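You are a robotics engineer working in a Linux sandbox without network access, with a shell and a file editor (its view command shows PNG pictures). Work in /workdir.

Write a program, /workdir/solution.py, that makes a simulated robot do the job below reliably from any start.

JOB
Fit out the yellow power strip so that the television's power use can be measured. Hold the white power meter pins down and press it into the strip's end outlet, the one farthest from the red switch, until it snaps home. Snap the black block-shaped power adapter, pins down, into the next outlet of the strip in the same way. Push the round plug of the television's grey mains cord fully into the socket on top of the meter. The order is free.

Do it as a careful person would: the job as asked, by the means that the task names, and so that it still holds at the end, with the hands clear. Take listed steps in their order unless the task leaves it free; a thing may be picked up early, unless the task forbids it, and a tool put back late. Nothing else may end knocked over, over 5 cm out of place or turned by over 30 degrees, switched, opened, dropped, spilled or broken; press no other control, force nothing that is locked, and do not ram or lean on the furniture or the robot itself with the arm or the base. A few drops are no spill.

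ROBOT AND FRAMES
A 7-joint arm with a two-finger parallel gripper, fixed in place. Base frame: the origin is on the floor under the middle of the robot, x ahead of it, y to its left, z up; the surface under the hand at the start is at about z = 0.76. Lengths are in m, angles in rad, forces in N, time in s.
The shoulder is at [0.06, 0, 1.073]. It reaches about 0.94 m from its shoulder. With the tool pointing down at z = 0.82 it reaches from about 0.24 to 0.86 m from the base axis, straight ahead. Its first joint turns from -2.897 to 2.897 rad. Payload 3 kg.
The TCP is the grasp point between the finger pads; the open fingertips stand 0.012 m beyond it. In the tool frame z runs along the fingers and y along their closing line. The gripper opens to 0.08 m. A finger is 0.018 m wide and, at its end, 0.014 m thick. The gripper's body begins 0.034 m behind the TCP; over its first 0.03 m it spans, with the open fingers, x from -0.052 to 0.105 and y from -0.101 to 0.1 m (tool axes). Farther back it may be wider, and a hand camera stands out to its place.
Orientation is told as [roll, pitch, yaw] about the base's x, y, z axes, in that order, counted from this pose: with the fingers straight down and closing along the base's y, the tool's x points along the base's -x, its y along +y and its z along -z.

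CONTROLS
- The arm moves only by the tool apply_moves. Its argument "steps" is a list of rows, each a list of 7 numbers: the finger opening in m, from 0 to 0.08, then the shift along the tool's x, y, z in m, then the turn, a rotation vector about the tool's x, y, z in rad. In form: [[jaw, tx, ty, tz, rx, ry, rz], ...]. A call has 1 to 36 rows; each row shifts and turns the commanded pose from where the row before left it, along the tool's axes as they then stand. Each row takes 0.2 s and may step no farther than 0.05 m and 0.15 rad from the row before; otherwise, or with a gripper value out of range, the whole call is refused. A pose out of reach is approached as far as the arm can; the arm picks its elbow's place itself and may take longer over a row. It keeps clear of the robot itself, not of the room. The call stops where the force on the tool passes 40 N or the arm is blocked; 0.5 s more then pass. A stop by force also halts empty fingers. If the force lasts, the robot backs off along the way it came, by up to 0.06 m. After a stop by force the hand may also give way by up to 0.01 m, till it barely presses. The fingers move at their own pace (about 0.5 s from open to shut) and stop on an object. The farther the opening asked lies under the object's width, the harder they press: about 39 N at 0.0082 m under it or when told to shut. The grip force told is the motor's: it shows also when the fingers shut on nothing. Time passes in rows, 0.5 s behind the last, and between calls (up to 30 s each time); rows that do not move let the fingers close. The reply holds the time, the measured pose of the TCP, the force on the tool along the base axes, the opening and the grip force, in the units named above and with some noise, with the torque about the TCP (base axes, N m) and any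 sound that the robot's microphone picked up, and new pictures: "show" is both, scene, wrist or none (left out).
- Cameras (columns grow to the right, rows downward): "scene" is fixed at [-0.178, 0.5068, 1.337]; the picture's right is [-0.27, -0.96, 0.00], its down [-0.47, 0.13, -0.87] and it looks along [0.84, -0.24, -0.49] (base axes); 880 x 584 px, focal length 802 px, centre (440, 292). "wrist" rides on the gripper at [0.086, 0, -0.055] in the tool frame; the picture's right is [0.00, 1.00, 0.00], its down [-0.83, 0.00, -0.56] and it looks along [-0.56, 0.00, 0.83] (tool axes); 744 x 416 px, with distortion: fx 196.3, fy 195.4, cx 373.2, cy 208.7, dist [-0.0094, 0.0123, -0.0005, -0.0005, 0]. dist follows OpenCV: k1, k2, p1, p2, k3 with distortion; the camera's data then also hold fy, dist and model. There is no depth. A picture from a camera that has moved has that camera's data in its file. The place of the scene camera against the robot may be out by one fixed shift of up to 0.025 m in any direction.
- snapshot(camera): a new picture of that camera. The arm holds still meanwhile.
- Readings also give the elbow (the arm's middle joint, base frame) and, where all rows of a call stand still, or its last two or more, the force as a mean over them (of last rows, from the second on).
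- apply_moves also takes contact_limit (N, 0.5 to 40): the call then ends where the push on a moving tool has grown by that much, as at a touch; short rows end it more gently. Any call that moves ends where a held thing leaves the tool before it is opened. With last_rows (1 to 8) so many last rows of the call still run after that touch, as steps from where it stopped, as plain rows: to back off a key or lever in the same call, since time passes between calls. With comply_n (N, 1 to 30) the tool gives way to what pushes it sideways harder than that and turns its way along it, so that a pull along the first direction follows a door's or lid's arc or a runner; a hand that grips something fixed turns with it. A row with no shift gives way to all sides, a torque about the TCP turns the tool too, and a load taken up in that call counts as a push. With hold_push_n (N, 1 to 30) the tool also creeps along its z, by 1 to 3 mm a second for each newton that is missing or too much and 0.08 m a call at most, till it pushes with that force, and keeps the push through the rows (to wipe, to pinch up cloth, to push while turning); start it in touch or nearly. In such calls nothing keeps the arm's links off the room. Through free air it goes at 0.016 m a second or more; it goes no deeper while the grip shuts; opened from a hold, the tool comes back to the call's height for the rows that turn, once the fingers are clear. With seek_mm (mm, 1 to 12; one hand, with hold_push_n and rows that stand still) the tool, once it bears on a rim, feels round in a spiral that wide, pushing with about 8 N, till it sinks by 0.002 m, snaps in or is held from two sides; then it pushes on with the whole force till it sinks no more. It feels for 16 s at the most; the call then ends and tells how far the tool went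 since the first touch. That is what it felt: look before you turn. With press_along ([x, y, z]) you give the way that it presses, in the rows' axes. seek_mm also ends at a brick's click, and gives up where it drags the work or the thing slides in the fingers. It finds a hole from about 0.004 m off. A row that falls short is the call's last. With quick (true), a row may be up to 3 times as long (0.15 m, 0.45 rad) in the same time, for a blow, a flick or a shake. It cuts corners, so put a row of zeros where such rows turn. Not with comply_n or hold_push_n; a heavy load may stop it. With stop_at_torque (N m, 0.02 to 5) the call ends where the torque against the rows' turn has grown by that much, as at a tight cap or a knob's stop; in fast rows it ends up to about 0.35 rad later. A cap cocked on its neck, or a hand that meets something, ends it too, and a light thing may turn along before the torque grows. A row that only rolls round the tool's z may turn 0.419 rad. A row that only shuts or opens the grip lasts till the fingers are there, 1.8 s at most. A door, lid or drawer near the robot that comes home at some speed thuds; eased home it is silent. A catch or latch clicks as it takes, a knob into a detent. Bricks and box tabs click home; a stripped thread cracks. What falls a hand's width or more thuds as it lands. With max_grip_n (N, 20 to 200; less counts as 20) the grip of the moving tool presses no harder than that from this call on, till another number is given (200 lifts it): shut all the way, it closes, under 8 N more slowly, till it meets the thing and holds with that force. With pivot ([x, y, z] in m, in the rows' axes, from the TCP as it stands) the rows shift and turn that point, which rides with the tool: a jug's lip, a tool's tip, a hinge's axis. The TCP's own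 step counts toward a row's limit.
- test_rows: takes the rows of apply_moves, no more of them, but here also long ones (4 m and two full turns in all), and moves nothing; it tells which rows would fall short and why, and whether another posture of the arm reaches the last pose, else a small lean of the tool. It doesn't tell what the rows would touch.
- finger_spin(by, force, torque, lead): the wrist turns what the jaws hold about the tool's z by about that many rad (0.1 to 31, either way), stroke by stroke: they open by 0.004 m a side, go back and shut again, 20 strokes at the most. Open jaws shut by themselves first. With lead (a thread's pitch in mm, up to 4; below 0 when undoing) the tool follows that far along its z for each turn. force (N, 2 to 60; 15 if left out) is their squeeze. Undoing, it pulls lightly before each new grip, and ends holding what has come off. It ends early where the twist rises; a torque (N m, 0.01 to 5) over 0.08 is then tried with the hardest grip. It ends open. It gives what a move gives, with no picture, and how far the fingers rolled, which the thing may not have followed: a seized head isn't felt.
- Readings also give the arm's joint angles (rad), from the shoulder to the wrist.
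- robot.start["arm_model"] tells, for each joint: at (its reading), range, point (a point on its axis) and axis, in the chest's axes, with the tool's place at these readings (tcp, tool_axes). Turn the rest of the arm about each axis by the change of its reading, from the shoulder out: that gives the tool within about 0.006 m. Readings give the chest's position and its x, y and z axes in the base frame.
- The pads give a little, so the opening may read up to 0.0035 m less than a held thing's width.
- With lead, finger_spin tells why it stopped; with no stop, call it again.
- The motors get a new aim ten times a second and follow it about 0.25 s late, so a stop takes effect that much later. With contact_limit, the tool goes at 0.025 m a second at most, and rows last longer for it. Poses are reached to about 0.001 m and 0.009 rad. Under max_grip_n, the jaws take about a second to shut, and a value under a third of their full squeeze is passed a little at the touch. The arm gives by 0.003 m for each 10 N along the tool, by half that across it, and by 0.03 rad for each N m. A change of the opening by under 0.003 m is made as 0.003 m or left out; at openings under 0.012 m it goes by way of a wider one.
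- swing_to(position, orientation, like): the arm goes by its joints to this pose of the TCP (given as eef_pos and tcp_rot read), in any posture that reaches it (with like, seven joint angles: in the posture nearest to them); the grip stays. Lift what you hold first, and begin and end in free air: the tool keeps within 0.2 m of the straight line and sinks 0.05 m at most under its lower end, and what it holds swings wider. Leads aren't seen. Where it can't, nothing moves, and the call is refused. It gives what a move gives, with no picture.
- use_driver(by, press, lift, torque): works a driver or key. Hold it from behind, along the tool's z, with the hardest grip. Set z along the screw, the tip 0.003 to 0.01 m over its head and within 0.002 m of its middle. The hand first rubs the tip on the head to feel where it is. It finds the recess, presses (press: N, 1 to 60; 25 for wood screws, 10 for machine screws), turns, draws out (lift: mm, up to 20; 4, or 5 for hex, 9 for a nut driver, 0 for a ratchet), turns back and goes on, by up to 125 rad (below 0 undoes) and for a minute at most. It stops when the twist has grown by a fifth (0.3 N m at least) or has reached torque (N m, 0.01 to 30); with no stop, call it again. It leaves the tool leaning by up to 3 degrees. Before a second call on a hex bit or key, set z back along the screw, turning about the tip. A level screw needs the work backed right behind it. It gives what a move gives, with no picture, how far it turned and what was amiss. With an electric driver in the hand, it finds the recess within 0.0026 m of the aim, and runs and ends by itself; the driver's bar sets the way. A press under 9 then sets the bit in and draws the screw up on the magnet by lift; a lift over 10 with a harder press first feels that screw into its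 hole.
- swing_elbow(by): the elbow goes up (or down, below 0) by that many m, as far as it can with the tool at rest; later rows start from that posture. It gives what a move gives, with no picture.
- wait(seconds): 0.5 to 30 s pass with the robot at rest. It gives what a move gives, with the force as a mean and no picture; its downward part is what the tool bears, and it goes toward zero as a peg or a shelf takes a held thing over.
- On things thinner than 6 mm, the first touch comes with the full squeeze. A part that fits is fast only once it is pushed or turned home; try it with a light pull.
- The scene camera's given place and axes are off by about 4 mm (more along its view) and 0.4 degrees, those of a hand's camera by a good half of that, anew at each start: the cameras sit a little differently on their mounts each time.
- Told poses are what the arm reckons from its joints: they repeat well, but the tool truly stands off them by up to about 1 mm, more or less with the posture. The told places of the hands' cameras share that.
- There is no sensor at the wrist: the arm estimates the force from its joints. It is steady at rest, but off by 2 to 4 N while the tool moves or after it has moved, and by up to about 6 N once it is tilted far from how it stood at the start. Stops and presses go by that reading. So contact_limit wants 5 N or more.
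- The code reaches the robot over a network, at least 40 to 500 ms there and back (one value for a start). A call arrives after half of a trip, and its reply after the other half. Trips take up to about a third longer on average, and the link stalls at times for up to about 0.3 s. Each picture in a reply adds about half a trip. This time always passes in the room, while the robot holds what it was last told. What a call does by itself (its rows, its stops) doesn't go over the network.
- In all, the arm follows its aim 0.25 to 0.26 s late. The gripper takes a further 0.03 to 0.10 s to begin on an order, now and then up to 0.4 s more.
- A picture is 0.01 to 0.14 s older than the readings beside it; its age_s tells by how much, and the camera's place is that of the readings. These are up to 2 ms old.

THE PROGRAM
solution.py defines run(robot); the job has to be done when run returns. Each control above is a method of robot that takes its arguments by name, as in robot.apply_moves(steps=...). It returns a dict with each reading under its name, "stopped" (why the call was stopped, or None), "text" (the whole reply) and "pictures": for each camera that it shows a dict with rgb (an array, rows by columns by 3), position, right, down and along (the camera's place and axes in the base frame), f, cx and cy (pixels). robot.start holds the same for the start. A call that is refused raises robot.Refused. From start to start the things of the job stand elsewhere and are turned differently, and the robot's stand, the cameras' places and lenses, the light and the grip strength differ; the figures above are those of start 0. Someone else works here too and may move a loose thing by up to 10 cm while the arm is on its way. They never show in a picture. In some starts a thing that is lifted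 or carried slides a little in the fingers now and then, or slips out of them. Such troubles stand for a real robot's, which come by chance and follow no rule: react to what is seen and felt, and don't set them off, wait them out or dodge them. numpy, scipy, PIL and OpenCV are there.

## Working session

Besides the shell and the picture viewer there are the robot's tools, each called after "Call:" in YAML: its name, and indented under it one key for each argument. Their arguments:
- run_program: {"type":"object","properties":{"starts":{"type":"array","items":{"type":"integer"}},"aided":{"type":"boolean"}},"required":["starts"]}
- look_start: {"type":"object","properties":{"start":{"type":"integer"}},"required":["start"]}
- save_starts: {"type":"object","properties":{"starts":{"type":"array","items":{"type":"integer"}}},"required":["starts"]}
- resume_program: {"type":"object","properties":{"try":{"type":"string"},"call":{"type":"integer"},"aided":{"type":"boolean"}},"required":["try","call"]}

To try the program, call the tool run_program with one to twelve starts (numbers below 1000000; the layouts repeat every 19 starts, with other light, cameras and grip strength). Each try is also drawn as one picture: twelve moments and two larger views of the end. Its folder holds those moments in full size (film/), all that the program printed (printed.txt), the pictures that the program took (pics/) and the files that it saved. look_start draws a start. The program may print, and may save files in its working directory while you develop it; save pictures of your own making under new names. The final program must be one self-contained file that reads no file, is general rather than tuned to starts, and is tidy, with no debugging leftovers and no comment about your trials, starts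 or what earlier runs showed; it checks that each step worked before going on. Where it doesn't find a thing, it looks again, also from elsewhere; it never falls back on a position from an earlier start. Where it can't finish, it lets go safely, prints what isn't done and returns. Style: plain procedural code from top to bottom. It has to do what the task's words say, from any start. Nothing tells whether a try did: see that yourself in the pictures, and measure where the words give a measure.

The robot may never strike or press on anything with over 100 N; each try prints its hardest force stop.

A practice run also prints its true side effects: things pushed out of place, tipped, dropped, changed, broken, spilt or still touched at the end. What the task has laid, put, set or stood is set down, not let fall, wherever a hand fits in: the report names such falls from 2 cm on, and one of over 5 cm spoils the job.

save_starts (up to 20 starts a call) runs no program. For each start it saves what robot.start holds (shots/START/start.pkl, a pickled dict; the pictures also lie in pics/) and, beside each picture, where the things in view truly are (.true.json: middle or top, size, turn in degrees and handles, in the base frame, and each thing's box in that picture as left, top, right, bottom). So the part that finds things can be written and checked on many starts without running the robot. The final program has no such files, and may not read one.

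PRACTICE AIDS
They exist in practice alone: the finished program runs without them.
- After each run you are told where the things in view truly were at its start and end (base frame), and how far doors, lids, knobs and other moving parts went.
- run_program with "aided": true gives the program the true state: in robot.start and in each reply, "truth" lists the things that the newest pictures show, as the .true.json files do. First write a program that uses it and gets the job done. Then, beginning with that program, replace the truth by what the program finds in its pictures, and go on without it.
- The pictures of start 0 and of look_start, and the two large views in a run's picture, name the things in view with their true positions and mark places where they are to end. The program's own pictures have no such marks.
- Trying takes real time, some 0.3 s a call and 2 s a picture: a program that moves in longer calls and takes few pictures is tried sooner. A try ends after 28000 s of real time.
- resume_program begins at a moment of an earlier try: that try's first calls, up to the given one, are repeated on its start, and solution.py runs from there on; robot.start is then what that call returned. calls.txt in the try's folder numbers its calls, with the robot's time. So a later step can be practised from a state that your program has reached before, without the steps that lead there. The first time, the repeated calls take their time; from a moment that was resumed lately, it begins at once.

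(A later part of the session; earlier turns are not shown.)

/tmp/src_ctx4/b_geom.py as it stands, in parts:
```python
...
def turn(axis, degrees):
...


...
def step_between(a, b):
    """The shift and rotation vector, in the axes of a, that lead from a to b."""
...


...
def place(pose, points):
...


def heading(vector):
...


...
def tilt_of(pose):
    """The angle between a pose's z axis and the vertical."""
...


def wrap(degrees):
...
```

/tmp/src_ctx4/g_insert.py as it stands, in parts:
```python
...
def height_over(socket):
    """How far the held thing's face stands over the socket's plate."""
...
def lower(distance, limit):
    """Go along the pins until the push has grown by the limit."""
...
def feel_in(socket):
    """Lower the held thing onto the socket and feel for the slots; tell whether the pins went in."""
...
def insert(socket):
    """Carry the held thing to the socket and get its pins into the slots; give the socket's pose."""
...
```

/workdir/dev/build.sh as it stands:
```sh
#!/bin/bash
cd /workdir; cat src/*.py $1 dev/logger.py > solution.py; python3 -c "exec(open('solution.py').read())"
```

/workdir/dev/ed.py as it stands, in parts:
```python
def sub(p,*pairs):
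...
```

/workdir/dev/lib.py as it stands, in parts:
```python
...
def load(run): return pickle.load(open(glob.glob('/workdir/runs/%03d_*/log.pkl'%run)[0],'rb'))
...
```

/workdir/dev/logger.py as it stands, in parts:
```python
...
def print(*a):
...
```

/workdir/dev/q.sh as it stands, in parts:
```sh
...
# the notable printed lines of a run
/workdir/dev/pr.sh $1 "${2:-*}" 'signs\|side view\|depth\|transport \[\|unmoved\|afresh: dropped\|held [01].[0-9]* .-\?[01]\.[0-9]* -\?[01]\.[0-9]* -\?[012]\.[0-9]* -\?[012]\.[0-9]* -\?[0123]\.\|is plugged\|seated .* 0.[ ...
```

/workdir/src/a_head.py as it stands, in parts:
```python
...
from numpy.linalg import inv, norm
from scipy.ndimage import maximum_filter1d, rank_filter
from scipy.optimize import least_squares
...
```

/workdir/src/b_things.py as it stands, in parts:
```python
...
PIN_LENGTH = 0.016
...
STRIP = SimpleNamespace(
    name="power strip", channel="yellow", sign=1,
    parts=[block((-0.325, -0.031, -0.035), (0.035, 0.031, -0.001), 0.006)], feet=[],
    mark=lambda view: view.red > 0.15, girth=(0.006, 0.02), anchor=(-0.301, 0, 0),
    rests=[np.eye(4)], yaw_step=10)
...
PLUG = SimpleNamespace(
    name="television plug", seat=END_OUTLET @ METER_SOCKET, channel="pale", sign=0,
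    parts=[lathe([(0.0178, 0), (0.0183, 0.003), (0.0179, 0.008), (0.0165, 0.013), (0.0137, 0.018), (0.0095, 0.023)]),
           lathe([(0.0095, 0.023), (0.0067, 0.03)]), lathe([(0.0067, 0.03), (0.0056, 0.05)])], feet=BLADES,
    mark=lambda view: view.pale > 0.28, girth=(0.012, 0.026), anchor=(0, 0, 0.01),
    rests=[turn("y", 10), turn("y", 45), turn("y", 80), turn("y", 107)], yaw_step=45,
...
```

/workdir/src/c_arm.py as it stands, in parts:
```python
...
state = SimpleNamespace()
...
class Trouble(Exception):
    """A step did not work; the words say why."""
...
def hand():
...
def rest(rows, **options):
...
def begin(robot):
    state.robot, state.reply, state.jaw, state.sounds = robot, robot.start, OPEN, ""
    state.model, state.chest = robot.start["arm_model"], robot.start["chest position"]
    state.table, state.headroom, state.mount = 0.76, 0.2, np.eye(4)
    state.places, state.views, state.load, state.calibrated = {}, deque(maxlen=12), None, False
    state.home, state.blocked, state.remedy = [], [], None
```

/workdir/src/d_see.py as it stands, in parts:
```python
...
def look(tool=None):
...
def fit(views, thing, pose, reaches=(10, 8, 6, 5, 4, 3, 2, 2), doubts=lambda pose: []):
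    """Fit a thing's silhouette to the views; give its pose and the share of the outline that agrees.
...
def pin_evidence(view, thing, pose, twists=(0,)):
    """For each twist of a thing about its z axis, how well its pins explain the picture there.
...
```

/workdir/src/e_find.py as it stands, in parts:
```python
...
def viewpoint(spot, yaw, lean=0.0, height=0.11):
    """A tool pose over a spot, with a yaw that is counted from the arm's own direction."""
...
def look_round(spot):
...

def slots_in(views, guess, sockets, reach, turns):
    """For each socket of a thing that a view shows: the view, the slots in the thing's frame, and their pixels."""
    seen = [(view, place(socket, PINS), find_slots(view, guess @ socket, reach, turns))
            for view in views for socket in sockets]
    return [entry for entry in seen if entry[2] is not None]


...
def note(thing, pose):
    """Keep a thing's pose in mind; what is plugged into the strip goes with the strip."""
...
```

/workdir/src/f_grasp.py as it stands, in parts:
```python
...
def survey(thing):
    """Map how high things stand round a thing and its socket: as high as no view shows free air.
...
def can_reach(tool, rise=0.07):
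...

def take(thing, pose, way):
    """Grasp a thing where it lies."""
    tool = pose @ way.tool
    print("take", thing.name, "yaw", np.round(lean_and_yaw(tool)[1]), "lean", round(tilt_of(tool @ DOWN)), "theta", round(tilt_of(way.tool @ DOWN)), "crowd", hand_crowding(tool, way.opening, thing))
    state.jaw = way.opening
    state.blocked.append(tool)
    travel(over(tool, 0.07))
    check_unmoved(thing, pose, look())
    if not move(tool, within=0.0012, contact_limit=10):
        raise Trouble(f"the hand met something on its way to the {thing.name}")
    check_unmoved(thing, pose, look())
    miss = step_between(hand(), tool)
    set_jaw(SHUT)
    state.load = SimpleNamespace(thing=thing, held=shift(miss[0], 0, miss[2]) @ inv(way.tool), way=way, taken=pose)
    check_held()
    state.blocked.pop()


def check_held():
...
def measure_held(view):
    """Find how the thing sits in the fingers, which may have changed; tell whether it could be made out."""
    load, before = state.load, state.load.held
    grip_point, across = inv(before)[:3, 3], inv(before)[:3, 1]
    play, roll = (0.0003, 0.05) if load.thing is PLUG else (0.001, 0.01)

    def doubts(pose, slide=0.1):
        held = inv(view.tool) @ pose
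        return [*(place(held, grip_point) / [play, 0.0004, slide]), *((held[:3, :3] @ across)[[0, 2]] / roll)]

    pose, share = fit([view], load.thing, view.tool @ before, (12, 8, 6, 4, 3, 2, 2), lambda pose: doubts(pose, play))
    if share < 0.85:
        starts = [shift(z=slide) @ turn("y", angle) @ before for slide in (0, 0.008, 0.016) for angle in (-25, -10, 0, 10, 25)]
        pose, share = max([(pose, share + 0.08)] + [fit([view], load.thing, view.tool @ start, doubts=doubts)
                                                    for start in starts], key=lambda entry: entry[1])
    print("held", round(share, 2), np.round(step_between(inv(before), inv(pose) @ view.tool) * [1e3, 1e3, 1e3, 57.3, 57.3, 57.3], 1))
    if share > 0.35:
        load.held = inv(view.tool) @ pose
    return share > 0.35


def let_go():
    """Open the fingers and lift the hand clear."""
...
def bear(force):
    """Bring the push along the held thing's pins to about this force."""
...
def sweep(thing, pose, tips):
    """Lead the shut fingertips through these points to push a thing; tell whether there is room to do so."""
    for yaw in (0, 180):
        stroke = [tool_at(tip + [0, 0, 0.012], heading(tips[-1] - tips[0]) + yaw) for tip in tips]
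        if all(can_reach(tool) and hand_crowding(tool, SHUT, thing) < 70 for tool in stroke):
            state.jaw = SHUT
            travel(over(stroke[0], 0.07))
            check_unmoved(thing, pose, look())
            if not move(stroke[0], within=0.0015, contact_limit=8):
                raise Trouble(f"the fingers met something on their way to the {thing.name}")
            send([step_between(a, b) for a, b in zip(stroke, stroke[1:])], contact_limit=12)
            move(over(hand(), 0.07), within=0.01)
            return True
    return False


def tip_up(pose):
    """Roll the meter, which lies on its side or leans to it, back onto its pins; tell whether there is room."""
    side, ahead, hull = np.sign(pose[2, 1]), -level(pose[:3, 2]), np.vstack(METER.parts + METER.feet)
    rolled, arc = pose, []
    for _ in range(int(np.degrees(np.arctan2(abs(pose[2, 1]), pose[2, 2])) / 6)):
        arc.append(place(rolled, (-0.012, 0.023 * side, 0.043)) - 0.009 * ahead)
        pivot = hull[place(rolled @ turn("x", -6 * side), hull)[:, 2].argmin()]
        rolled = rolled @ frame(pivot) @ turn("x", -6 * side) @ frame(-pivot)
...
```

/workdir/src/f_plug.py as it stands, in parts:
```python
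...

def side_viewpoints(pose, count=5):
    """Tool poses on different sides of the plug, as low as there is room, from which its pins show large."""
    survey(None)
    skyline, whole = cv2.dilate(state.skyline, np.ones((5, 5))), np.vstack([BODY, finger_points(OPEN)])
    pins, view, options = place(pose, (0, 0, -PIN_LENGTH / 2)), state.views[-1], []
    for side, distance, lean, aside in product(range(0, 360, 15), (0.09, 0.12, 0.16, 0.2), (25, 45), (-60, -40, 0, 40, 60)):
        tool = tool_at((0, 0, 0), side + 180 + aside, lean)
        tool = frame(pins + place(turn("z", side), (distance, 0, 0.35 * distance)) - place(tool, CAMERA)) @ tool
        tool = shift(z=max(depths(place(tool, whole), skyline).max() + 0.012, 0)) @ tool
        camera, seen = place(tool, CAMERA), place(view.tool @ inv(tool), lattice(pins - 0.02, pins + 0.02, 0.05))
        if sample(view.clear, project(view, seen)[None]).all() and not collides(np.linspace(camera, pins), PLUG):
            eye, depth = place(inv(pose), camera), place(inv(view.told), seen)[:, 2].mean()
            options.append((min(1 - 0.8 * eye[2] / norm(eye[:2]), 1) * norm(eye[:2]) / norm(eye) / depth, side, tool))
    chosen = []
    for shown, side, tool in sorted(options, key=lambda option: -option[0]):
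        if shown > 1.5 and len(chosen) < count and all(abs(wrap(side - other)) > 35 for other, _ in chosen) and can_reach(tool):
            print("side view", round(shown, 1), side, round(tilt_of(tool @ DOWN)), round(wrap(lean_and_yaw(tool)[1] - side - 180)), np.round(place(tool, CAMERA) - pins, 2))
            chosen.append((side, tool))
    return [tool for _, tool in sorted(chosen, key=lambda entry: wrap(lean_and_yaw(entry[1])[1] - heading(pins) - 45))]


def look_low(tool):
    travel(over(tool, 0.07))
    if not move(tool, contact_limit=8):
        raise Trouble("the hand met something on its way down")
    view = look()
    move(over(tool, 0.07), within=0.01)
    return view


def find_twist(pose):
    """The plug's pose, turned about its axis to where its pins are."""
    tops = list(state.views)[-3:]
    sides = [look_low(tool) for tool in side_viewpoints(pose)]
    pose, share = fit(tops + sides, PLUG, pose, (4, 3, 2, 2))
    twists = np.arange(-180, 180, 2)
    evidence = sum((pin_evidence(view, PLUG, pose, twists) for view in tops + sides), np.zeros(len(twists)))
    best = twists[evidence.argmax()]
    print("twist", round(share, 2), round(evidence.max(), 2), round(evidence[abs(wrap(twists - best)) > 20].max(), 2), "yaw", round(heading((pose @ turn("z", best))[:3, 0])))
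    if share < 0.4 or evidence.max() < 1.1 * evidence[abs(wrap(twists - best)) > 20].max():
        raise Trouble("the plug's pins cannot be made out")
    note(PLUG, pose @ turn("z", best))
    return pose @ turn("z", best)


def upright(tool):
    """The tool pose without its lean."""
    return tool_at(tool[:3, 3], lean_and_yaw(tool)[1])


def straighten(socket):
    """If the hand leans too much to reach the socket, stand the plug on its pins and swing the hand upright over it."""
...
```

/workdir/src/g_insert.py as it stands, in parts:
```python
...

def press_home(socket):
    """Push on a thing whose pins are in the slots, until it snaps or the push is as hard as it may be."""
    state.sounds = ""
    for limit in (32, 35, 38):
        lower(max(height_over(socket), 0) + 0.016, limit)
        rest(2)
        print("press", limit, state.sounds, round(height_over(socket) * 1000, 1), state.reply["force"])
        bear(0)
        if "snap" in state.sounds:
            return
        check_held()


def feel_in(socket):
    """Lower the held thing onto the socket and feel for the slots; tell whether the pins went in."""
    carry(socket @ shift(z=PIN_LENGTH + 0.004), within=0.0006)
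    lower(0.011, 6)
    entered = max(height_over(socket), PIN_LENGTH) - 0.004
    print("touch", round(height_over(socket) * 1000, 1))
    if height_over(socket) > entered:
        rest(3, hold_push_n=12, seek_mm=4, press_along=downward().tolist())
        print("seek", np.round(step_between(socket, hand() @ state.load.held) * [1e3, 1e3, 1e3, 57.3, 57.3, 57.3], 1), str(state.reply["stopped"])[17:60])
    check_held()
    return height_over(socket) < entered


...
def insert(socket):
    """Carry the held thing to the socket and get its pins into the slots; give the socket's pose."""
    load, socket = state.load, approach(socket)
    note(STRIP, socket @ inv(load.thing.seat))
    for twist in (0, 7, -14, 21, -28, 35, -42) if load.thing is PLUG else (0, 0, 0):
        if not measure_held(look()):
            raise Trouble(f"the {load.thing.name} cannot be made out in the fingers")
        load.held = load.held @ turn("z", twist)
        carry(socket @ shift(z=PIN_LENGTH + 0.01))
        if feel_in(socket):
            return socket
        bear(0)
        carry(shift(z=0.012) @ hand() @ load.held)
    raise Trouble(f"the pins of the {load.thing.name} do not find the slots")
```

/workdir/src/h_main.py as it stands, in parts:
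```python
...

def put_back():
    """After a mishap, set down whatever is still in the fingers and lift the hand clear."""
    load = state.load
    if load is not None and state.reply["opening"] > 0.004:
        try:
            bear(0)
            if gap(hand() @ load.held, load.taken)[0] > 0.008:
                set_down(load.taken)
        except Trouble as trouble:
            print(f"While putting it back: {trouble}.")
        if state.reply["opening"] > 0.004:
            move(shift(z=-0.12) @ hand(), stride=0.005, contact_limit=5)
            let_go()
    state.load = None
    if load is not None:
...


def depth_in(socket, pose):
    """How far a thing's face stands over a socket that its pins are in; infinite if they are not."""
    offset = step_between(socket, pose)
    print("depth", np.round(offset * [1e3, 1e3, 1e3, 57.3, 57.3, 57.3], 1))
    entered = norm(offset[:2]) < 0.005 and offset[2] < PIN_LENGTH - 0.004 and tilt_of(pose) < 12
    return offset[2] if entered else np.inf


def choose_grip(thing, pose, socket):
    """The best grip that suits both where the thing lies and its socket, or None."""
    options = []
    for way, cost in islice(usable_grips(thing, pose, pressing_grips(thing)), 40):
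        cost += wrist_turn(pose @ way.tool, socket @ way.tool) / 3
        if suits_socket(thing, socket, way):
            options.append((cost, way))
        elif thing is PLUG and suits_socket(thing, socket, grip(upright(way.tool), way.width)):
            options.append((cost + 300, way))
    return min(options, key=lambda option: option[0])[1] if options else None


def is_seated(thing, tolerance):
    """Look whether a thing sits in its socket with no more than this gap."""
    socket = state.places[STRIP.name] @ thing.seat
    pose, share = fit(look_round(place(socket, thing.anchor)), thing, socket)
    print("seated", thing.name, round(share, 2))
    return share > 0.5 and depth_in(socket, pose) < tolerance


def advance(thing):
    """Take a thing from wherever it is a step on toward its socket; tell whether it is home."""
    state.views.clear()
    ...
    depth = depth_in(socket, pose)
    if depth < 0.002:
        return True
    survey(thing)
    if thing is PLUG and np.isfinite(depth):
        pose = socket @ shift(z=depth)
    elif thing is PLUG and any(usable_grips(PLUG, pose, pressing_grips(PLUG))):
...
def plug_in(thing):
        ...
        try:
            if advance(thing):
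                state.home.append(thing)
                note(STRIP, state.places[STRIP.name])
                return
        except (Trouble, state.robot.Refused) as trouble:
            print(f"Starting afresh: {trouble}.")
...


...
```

```bash
cd /workdir/runs; for d in 021_start3 021_start4 025_start13 025_start17 026_start6 026_start9; do echo $d; sed -n '/take television/,$p' $d/moves.txt | grep "## held\|truth plug" | sed 's/   ## //; s/  */ /g' | paste - - | cut -c1-120 | head -9; done; cat ../dev/t21.py | head -30; cat ../dev/replay.py
```

```text
021_start3
held 0.84 [ 0.5 -0.1 -4.6 0.8 -6.4 -0.8]	 truth plug: dyaw 4 tilt 3/6 d [ 0. -0. 0.]
held 0.84 [-0.1 -0.1 0.3 0.1 -2.5 -0. ]	 truth plug: dyaw 3 tilt 1/2 d [1. 0. 0.]
held 0.78 [-0. -0. 0.4 -0.1 -1.3 0.1]	 truth plug: dyaw 10 tilt 1/1 d [0. 0. 1.]
021_start4
held 0.85 [-0.7 -0. -2.5 -1.7 16.3 0.2]	 truth plug: dyaw 5 tilt 11/17 d [ 0. -1. -0.]
held 0.87 [-0.1 -0. -0.5 0.1 12.4 0. ]	 truth plug: dyaw 6 tilt 7/13 d [ 1. -1. -0.]
held 0.87 [ 0. -0. -0.1 1.1 8. 0.6]	 truth plug: dyaw 6 tilt 5/9 d [ 1. -1. -0.]
 truth plug: dyaw 3 tilt 57/59 d [ 1. 1. -0.]	held 0.89 [ 0.1 -0. -0.2 0.5 -6.2 0.2]
 truth plug: dyaw 4 tilt 9/6 d [ 1. 0. -1.]	held 0.82 [-0. 0.1 0.8 -2.1 0.6 0.3]
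 truth plug: dyaw 5 tilt 3/2 d [ 0. 0. -0.]	
025_start13
held 0.89 [ 0. 0. 0.1 -0.2 0.7 -0.4]	 truth plug: dyaw 1 tilt 46/46 d [-0. 0. -0.]
held 0.89 [ 0. 0. 0. 0.5 -0. -0.1]	 truth plug: dyaw -0 tilt 35/35 d [-0. -0. 1.]
held 0.89 [ 0. -0.1 0.1 1. -0. 0.2]	 truth plug: dyaw 0 tilt 25/25 d [-0. 0. 0.]
held 0.68 [ 0. -0. 0. -0.9 0. -0.1]	 truth plug: dyaw -1 tilt 18/18 d [-0. 0. 1.]
held 0.76 [ 0. -0. -0.1 0. -0.1 0.2]	 truth plug: dyaw 0 tilt 16/16 d [-0. 0. 0.]
held 0.8 [-0. 0. -0.1 0.2 0.1 -0.2]	 truth plug: dyaw -0 tilt 14/14 d [-0. -0. 1.]
held 0.88 [ 0. -0. 0.1 -0.1 -0.8 -0.5]	 truth plug: dyaw -1 tilt 12/11 d [-0. -0. 0.]
held 0.87 [-0. -0. 0.2 0.3 -0.9 -0.9]	 truth plug: dyaw -2 tilt 10/9 d [-1. -0. 0.]
held 0.83 [ 0. -0.1 0.1 0.1 -0.3 -0.5]	 truth plug: dyaw -3 tilt 8/6 d [-1. -0. 1.]
025_start17
held 0.88 [-0.1 -0.1 -2.1 0.2 3.7 0.3]	 truth plug: dyaw 3 tilt 30/28 d [ 1. -2. -2.]
held 0.8 [-0.1 0. 2.2 -1. -3.5 1.2]	 truth plug: dyaw 5 tilt 17/17 d [-0. -0. 1.]
held 0.89 [ 0. -0.1 -0. 0.8 0.2 0.1]	 truth plug: dyaw 6 tilt 8/8 d [-1. 0. 1.]
held 0.84 [ 0. 0.2 0. 0.2 -0.9 0.4]	 truth plug: dyaw 6 tilt 6/7 d [-0. 0. 1.]
held 0.86 [ 0.1 0.1 -0. 0.1 0.1 0.3]	 truth plug: dyaw 6 tilt 3/3 d [-1. 1. 1.]
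held 0.79 [-0.1 0.2 -0.1 -0.1 -1.5 -0. ]	 truth plug: dyaw 7 tilt 2/1 d [-1. 1. 2.]
held 0.84 [ 0. 0.1 0.1 0.5 1.1 -0. ]	 truth plug: dyaw 7 tilt 4/1 d [-1. 1. 1.]
026_start6
held 0.66 [ 0.3 -0.1 -5.7 -0.6 -2.6 0.8]	 truth plug: dyaw 3 tilt 53/52 d [ 1. 0. -1.]
held 0.92 [ 0.3 -0.2 0.6 0.7 -3.7 0.3]	 truth plug: dyaw 2 tilt 40/41 d [-1. -0. 0.]
held 0.89 [ 0.3 0. 0.5 -0.1 -0.3 0.3]	 truth plug: dyaw 2 tilt 36/36 d [-1. -1. 0.]
held 0.87 [-0. 0. 0. -0.5 -0.1 0.5]	 truth plug: dyaw 2 tilt 31/33 d [-2. -1. 0.]
held 0.82 [ 0.1 0.3 0.1 -0.6 1. -1. ]	 truth plug: dyaw 2 tilt 27/28 d [-0. -1. 1.]
held 0.7 [-0.3 0.3 -0.3 -0.2 -0.9 -1.2]	 truth plug: dyaw 1 tilt 22/22 d [-1. -0. 1.]
held 0.62 [ 0.1 0. -0.1 0.4 2.4 0.1]	 truth plug: dyaw 2 tilt 17/17 d [0. 0. 0.]
held 0.63 [ 0. -0.2 -0.1 -0. 0.5 1.2]	 truth plug: dyaw 3 tilt 12/13 d [ 1. 0. -0.]
held 0.63 [-0. 0.2 -0.1 0.3 -0.1 -0.4]	 truth plug: dyaw 3 tilt 7/7 d [-0. -0. -0.]
026_start9
held 0.89 [0.1 0. 0.1 0.3 0. 0.1]	 truth plug: dyaw 17 tilt 1/1 d [-0. 0. 1.]
held 0.87 [ 0. 0.1 0. -0.2 -0.3 0.2]	 truth plug: dyaw 17 tilt 0/0 d [ 0. -0. 1.]
held 0.79 [0. 0. 0. 0.5 0.6 0.1]	 truth plug: dyaw 16 tilt 0/1 d [-0. 0. 1.]
held 0.75 [-0. -0. -0.1 0.3 -0.6 -0.3]	 truth plug: dyaw 16 tilt 0/1 d [-1. 0. 1.]
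held 0.73 [ 0. 0. 0. -0.8 0.2 0.1]	 truth plug: dyaw 17 tilt 0/1 d [-0. -0. 1.]
held 0.76 [ 0. 0. 0. 0.3 0.1 -0.3]	 truth plug: dyaw 16 tilt 1/0 d [ 0. -1. 1.]
held 0.73 [0. 0. 0.1 0.6 0.1 0.1]	 truth plug: dyaw 14 tilt 0/1 d [-1. -0. -0.]
held 0.74 [-0.1 0. -0.1 -2.1 -0.4 -0.1]	 truth plug: dyaw 15 tilt 3/2 d [-1. 0. 0.]
from replay import *
def cur(G):
    H={}; exec(source(),H); H['state'].__dict__.update(G['state'].__dict__); H['state'].home=[H[{'adapter':'ADAPTER','power meter':'METER'}[t.name]] for t in G['state'].home]
    return H
if __name__=='__main__':
  for upto in (0,118,145):
    src=open('/workdir/runs/020_start2/solution.py').read()
    G,a,F=replay(20,2,'turn_over',upto)
    if not a: continue
    H=cur(G); globals().update(H)
    def tk(*a): raise Stop
    H['take']=tk; t=time.time()
    print(F.i,'axes',np.round(a[1][:3,:3].T,2).tolist())
    print([(round(tilt_of(a[1]@w.tool@DOWN)),round(c)) for w,c in usable_grips(METER,a[1],turning_grips(METER))])
    try: H['turn_over'](METER,a[1],a[2])
    except Stop: pass
    print(time.time()-t)
from lib import *
import cv2
class Stop(BaseException): pass
class Fake:
    class Refused(Exception): pass
    def __init__(s,L): s.L=L; s.i=0; s.start=L[0][2]
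    def _n(s,**k):
        s.i+=1
        if s.i>=len(s.L): raise Stop
        return s.L[s.i][2]
    apply_moves=swing_to=_n
def replay(run,start,hook,upto,patch=''):
    """replay with the run's own solution; stop on entering function hook after call index upto; gives globals and args"""
    d=glob.glob('/workdir/runs/%03d_start%d'%(run,start))[0]; src=open(d+"/solution.py").read().split("# ---- development harness")[0]
    G={'print':lambda *a:None}; exec(src,G); G.setdefault("set_printoptions",None); F=Fake(pickle.load(open(d+'/log.pkl','rb'))); f=G[hook]; box=[]
    def g(*a,**k):
        if F.i>=upto: box.append(a); raise Stop
        return f(*a,**k)
    G[hook]=g
    try: G['run'](F)
    except Stop: pass
    G[hook]=f; G['print']=print
    return G,box[0] if box else None,F
```

```bash
cd /workdir; cat dev/ed.py; cp -r src /tmp/src_ctx5; cat > /tmp/e1.py <<'EOF'
import sys; sys.path.insert(0,'/workdir/dev')
from ed import sub
sub('a_head.py',("from scipy.ndimage import maximum_filter1d, rank_filter","from scipy.ndimage import gaussian_filter1d, maximum_filter1d, rank_filter"))
sub('c_arm.py',("deque(maxlen=12)","deque(maxlen=16)"))
sub('e_find.py',('''def slots_in(''','''def look_wide(spot):
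    """Look toward a spot from farther out, to see what stands round it."""
    for yaw in (-20, 100, 195):
        look(viewpoint(spot - 0.08 * turn("z", heading(spot) + yaw)[:3, 0], yaw, height=state.table + state.headroom - spot[2]))


def slots_in('''))
sub('f_plug.py',(('def side_viewpoints','    survey(None)'),'''def side_viewpoints(pose):
    """Tool poses on different sides of the plug, as low as there is room, from which its pins show; the best first."""
'''),(('    chosen = []','def look_low'),'''    sides = []
    for shown, side, tool in sorted(options, key=lambda option: -option[0]):
        if shown > 1.5 and all(abs(wrap(side - other)) > 35 for other in sides) and can_reach(tool):
            sides.append(side)
            yield tool


'''),(('def find_twist','def upright'),'''def find_twist(pose):
    """The plug's pose, turned about its axis to where its pins are."""
    views, twists, lead = list(state.views)[-6:], np.arange(-180, 180, 2), 0.0
    for count, tool in enumerate(side_viewpoints(pose), 1):
        views.append(look_low(tool))
        pose, share = fit(views, PLUG, pose, (4, 3, 2, 2))
        evidence = gaussian_filter1d(sum(pin_evidence(view, PLUG, pose, twists) for view in views), 3, mode="wrap")
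        best = twists[evidence.argmax()]
        lead = (share > 0.4) * (evidence.max() - evidence[abs(wrap(twists - best)) > 25].max())
        if count > 1 and lead > 1.5:
            break
    print("twist", count, round(share, 2), round(evidence.max(), 2), round(lead, 2), "yaw", round(heading((pose @ turn("z", best))[:3, 0])))
    if lead < 0.2:
        raise Trouble("the plug's pins cannot be made out")
    note(PLUG, pose @ turn("z", best))
    return pose @ turn("z", best)


'''))
sub('f_grasp.py',('''        pose, share = max([(pose, share + 0.08)] + [fit([view], load.thing, view.tool @ start, doubts=doubts)
                                                    for start in starts], key=lambda entry: entry[1])
''','''        slid = max((fit([view], load.thing, view.tool @ start, doubts=doubts) for start in starts), key=lambda entry: entry[1])
        if slid[1] > max(share + 0.08, min(share + 0.25, 0.6)):
            pose, share = slid
'''))
sub('g_insert.py',(('def press_home','def feel_in'),'''def depth_in(socket, pose):
    """How far a thing's face stands over a socket that its pins are in; infinite if they are not."""
    offset = step_between(socket, pose)
    print("depth", np.round(offset * [1e3, 1e3, 1e3, 57.3, 57.3, 57.3], 1))
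    entered = norm(offset[:2]) < 0.005 and offset[2] < PIN_LENGTH - 0.004 and tilt_of(pose) < 12
    return offset[2] if entered else np.inf


def press_home(socket):
    """Push on the held thing until it snaps or the push is as hard as it may be; tell whether it went in."""
    state.sounds, start = "", height_over(socket)
    for limit in (32, 35, 38):
        lower(max(height_over(socket), 0) + 0.016, limit)
        rest(2)
        print("press", limit, state.sounds, round(height_over(socket) * 1000, 1), state.reply["force"])
        bear(0)
        if "snap" in state.sounds:
            return True
        check_held()
    sunk = start - height_over(socket)
    measure_held(look())
    return sunk > 0.002 and np.isfinite(depth_in(socket, hand() @ state.load.held))


'''),('''get its pins into the slots; give the socket's pose."""''','''press it in."""'''),
('''        if feel_in(socket):
            return socket
''','''        if feel_in(socket) and press_home(socket):
            return
'''))
sub('h_main.py',(('def depth_in','def choose_grip'),''),
(('def is_seated','def advance'),'''def check_seated(thing):
    """Look whether a thing is home now, and whether those before it still are."""
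    strip = state.places[STRIP.name]
    views = look_round(place(strip @ thing.seat, thing.anchor))
    for other in (*state.home, thing):
        pose, share = fit(views, other, strip @ other.seat)
        print("seated", other.name, round(share, 2))
        tolerance = 0.002 if other is thing and "snap" not in state.sounds else 0.0035
        seated = depth_in(strip @ other.seat, pose) < tolerance
        if share > 0.5 and other is thing and seated:
            state.home.append(thing)
        elif share > 0.7 and other is not thing and not seated:
            state.home.remove(other)


'''),
('''a step on toward its socket; tell whether it is home."""''','''a step on toward its socket."""'''),
('''    if depth < 0.002:
        return True
    survey(thing)''','''    if depth < 0.002:
        state.home.append(thing)
        return
    look_wide(place(pose, thing.anchor))
    survey(thing)'''),
('''        return False
    take(thing, pose, way)
    if np.isinf(depth):
        if thing is PLUG:
            straighten(socket)
        socket = insert(socket)
    press_home(socket)
    let_go()
    return is_seated(thing, 0.0035 if "snap" in state.sounds else 0.002)
''','''        return
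    take(thing, pose, way)
    if np.isfinite(depth):
        press_home(socket)
    else:
        if thing is PLUG:
            straighten(socket)
        insert(socket)
    let_go()
    check_seated(thing)
'''),
('''            if advance(thing):
                state.home.append(thing)
                note(STRIP, state.places[STRIP.name])
                return
''','''            advance(thing)
'''),
('''            put_back()
''','''            put_back()
        if thing in state.home:
            note(STRIP, state.places[STRIP.name])
            return
'''))
EOF
cd src; python3 /tmp/e1.py; cd ..; dev/build.sh; sed -n '/^def check_seated/,$p' src/h_main.py
```

```text
def sub(p,*pairs):
    p='/workdir/src/'+p; s=open(p).read()
    for a,b in pairs:
        if isinstance(a,tuple):
            i=s.index(a[0]); j=s.index(a[1],i) if a[1] else len(s); s=s[:i]+b+s[j:]
        else:
            assert a in s,a; s=s.replace(a,b)
    open(p,'w').write(s)
def check_seated(thing):
    """Look whether a thing is home now, and whether those before it still are."""
    strip = state.places[STRIP.name]
    views = look_round(place(strip @ thing.seat, thing.anchor))
    for other in (*state.home, thing):
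        pose, share = fit(views, other, strip @ other.seat)
        print("seated", other.name, round(share, 2))
        tolerance = 0.002 if other is thing and "snap" not in state.sounds else 0.0035
        seated = depth_in(strip @ other.seat, pose) < tolerance
        if share > 0.5 and other is thing and seated:
            state.home.append(thing)
        elif share > 0.7 and other is not thing and not seated:
            state.home.remove(other)


def advance(thing):
    """Take a thing from wherever it is a step on toward its socket."""
    state.views.clear()
    state.jaw, state.headroom = OPEN, 0.25 if METER in state.home else 0.2
    socket = find(STRIP) @ thing.seat
    pose = find(thing)
    depth = depth_in(socket, pose)
    if depth < 0.002:
        state.home.append(thing)
        return
    look_wide(place(pose, thing.anchor))
    survey(thing)
    if thing is PLUG and np.isfinite(depth):
        pose = socket @ shift(z=depth)
    elif thing is PLUG and any(usable_grips(PLUG, pose, pressing_grips(PLUG))):
        pose = find_twist(pose)
        survey(PLUG)
    way = choose_grip(thing, pose, socket)
    tried, state.remedy = state.remedy, None
    crowded = way and thing is not PLUG and np.isinf(depth) and hand_crowding(pose @ way.tool, way.opening, thing) > 8
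    if way is None or crowded and tried is not turn_over:
        leans = thing is METER and abs(pose[2, 1]) > 0.4 and pose[2, 2] > (0.3 if tried is tip_up else -0.3)
        state.remedy = tip_up if leans and tip_up(pose) else turn_over
        if state.remedy is turn_over:
            turn_over(thing, pose, socket)
        return
    take(thing, pose, way)
    if np.isfinite(depth):
        press_home(socket)
    else:
        if thing is PLUG:
            straighten(socket)
        insert(socket)
    let_go()
    check_seated(thing)


def plug_in(thing):
    """Get one thing home, starting afresh after each mishap."""
    for _ in range(5):
        try:
            advance(thing)
        except (Trouble, state.robot.Refused) as trouble:
            print(f"Starting afresh: {trouble}.")
            put_back()
        if thing in state.home:
            note(STRIP, state.places[STRIP.name])
            return


def run(robot):
    begin(robot)
    for _ in range(3):
        for thing in THINGS:
            if thing not in state.home and (thing is not PLUG or METER in state.home):
                plug_in(thing)
    for thing in THINGS:
        print(f"The {thing.name} is {'' if thing in state.home else 'NOT '}plugged in.")
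```

```bash
cd /workdir; cat > /tmp/e1.py <<'EOF'
import sys; sys.path.insert(0,'/workdir/dev')
from ed import sub
sub('f_plug.py',(('    views, twists, lead = list','    if lead < 0.2'),'''    views, twists, tools = list(state.views)[-6:], np.arange(-180, 180, 2), side_viewpoints(pose)
    views += map(look_low, islice(tools, 2))
    while True:
        pose, share = fit(views, PLUG, pose, (4, 3, 2, 2))
        evidence = gaussian_filter1d(sum(pin_evidence(view, PLUG, pose, twists) for view in views), 3, mode="wrap")
        best = twists[evidence.argmax()]
        lead = evidence.max() - evidence[abs(wrap(twists - best)) > 25].max()
        tool = next(tools, None)
        if lead > 1.5 or tool is None:
            break
        views.append(look_low(tool))
    print("twist", len(views) - 6, round(share, 2), round(evidence.max(), 2), round(lead, 2), "yaw", round(heading((pose @ turn("z", best))[:3, 0])))
'''),("    if lead < 0.2:","    if share < 0.4 or lead < 0.2:"))
sub('h_main.py',(('def check_seated','def advance'),'''def check_seated(thing):
    """Look whether a thing is home now, and whether those before it still are."""
    strip = state.places[STRIP.name]
    views = look_round(place(strip @ thing.seat, thing.anchor))
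    for other in list(state.home):
        pose, share = fit(views, other, strip @ other.seat)
        print("still", other.name, round(share, 2), round(1000 * (pose - strip @ other.seat)[2, 3], 1))
        if share > 0.7 and pose[2, 3] > (strip @ other.seat)[2, 3] + 0.0035:
            state.home.remove(other)
    pose, share = fit(views, thing, strip @ thing.seat)
    print("seated", thing.name, round(share, 2))
    if share > 0.5 and depth_in(strip @ thing.seat, pose) < (0.0035 if "snap" in state.sounds else 0.002):
        state.home.append(thing)


'''))
EOF
python3 /tmp/e1.py; dev/build.sh
```

```text
(no output)
```

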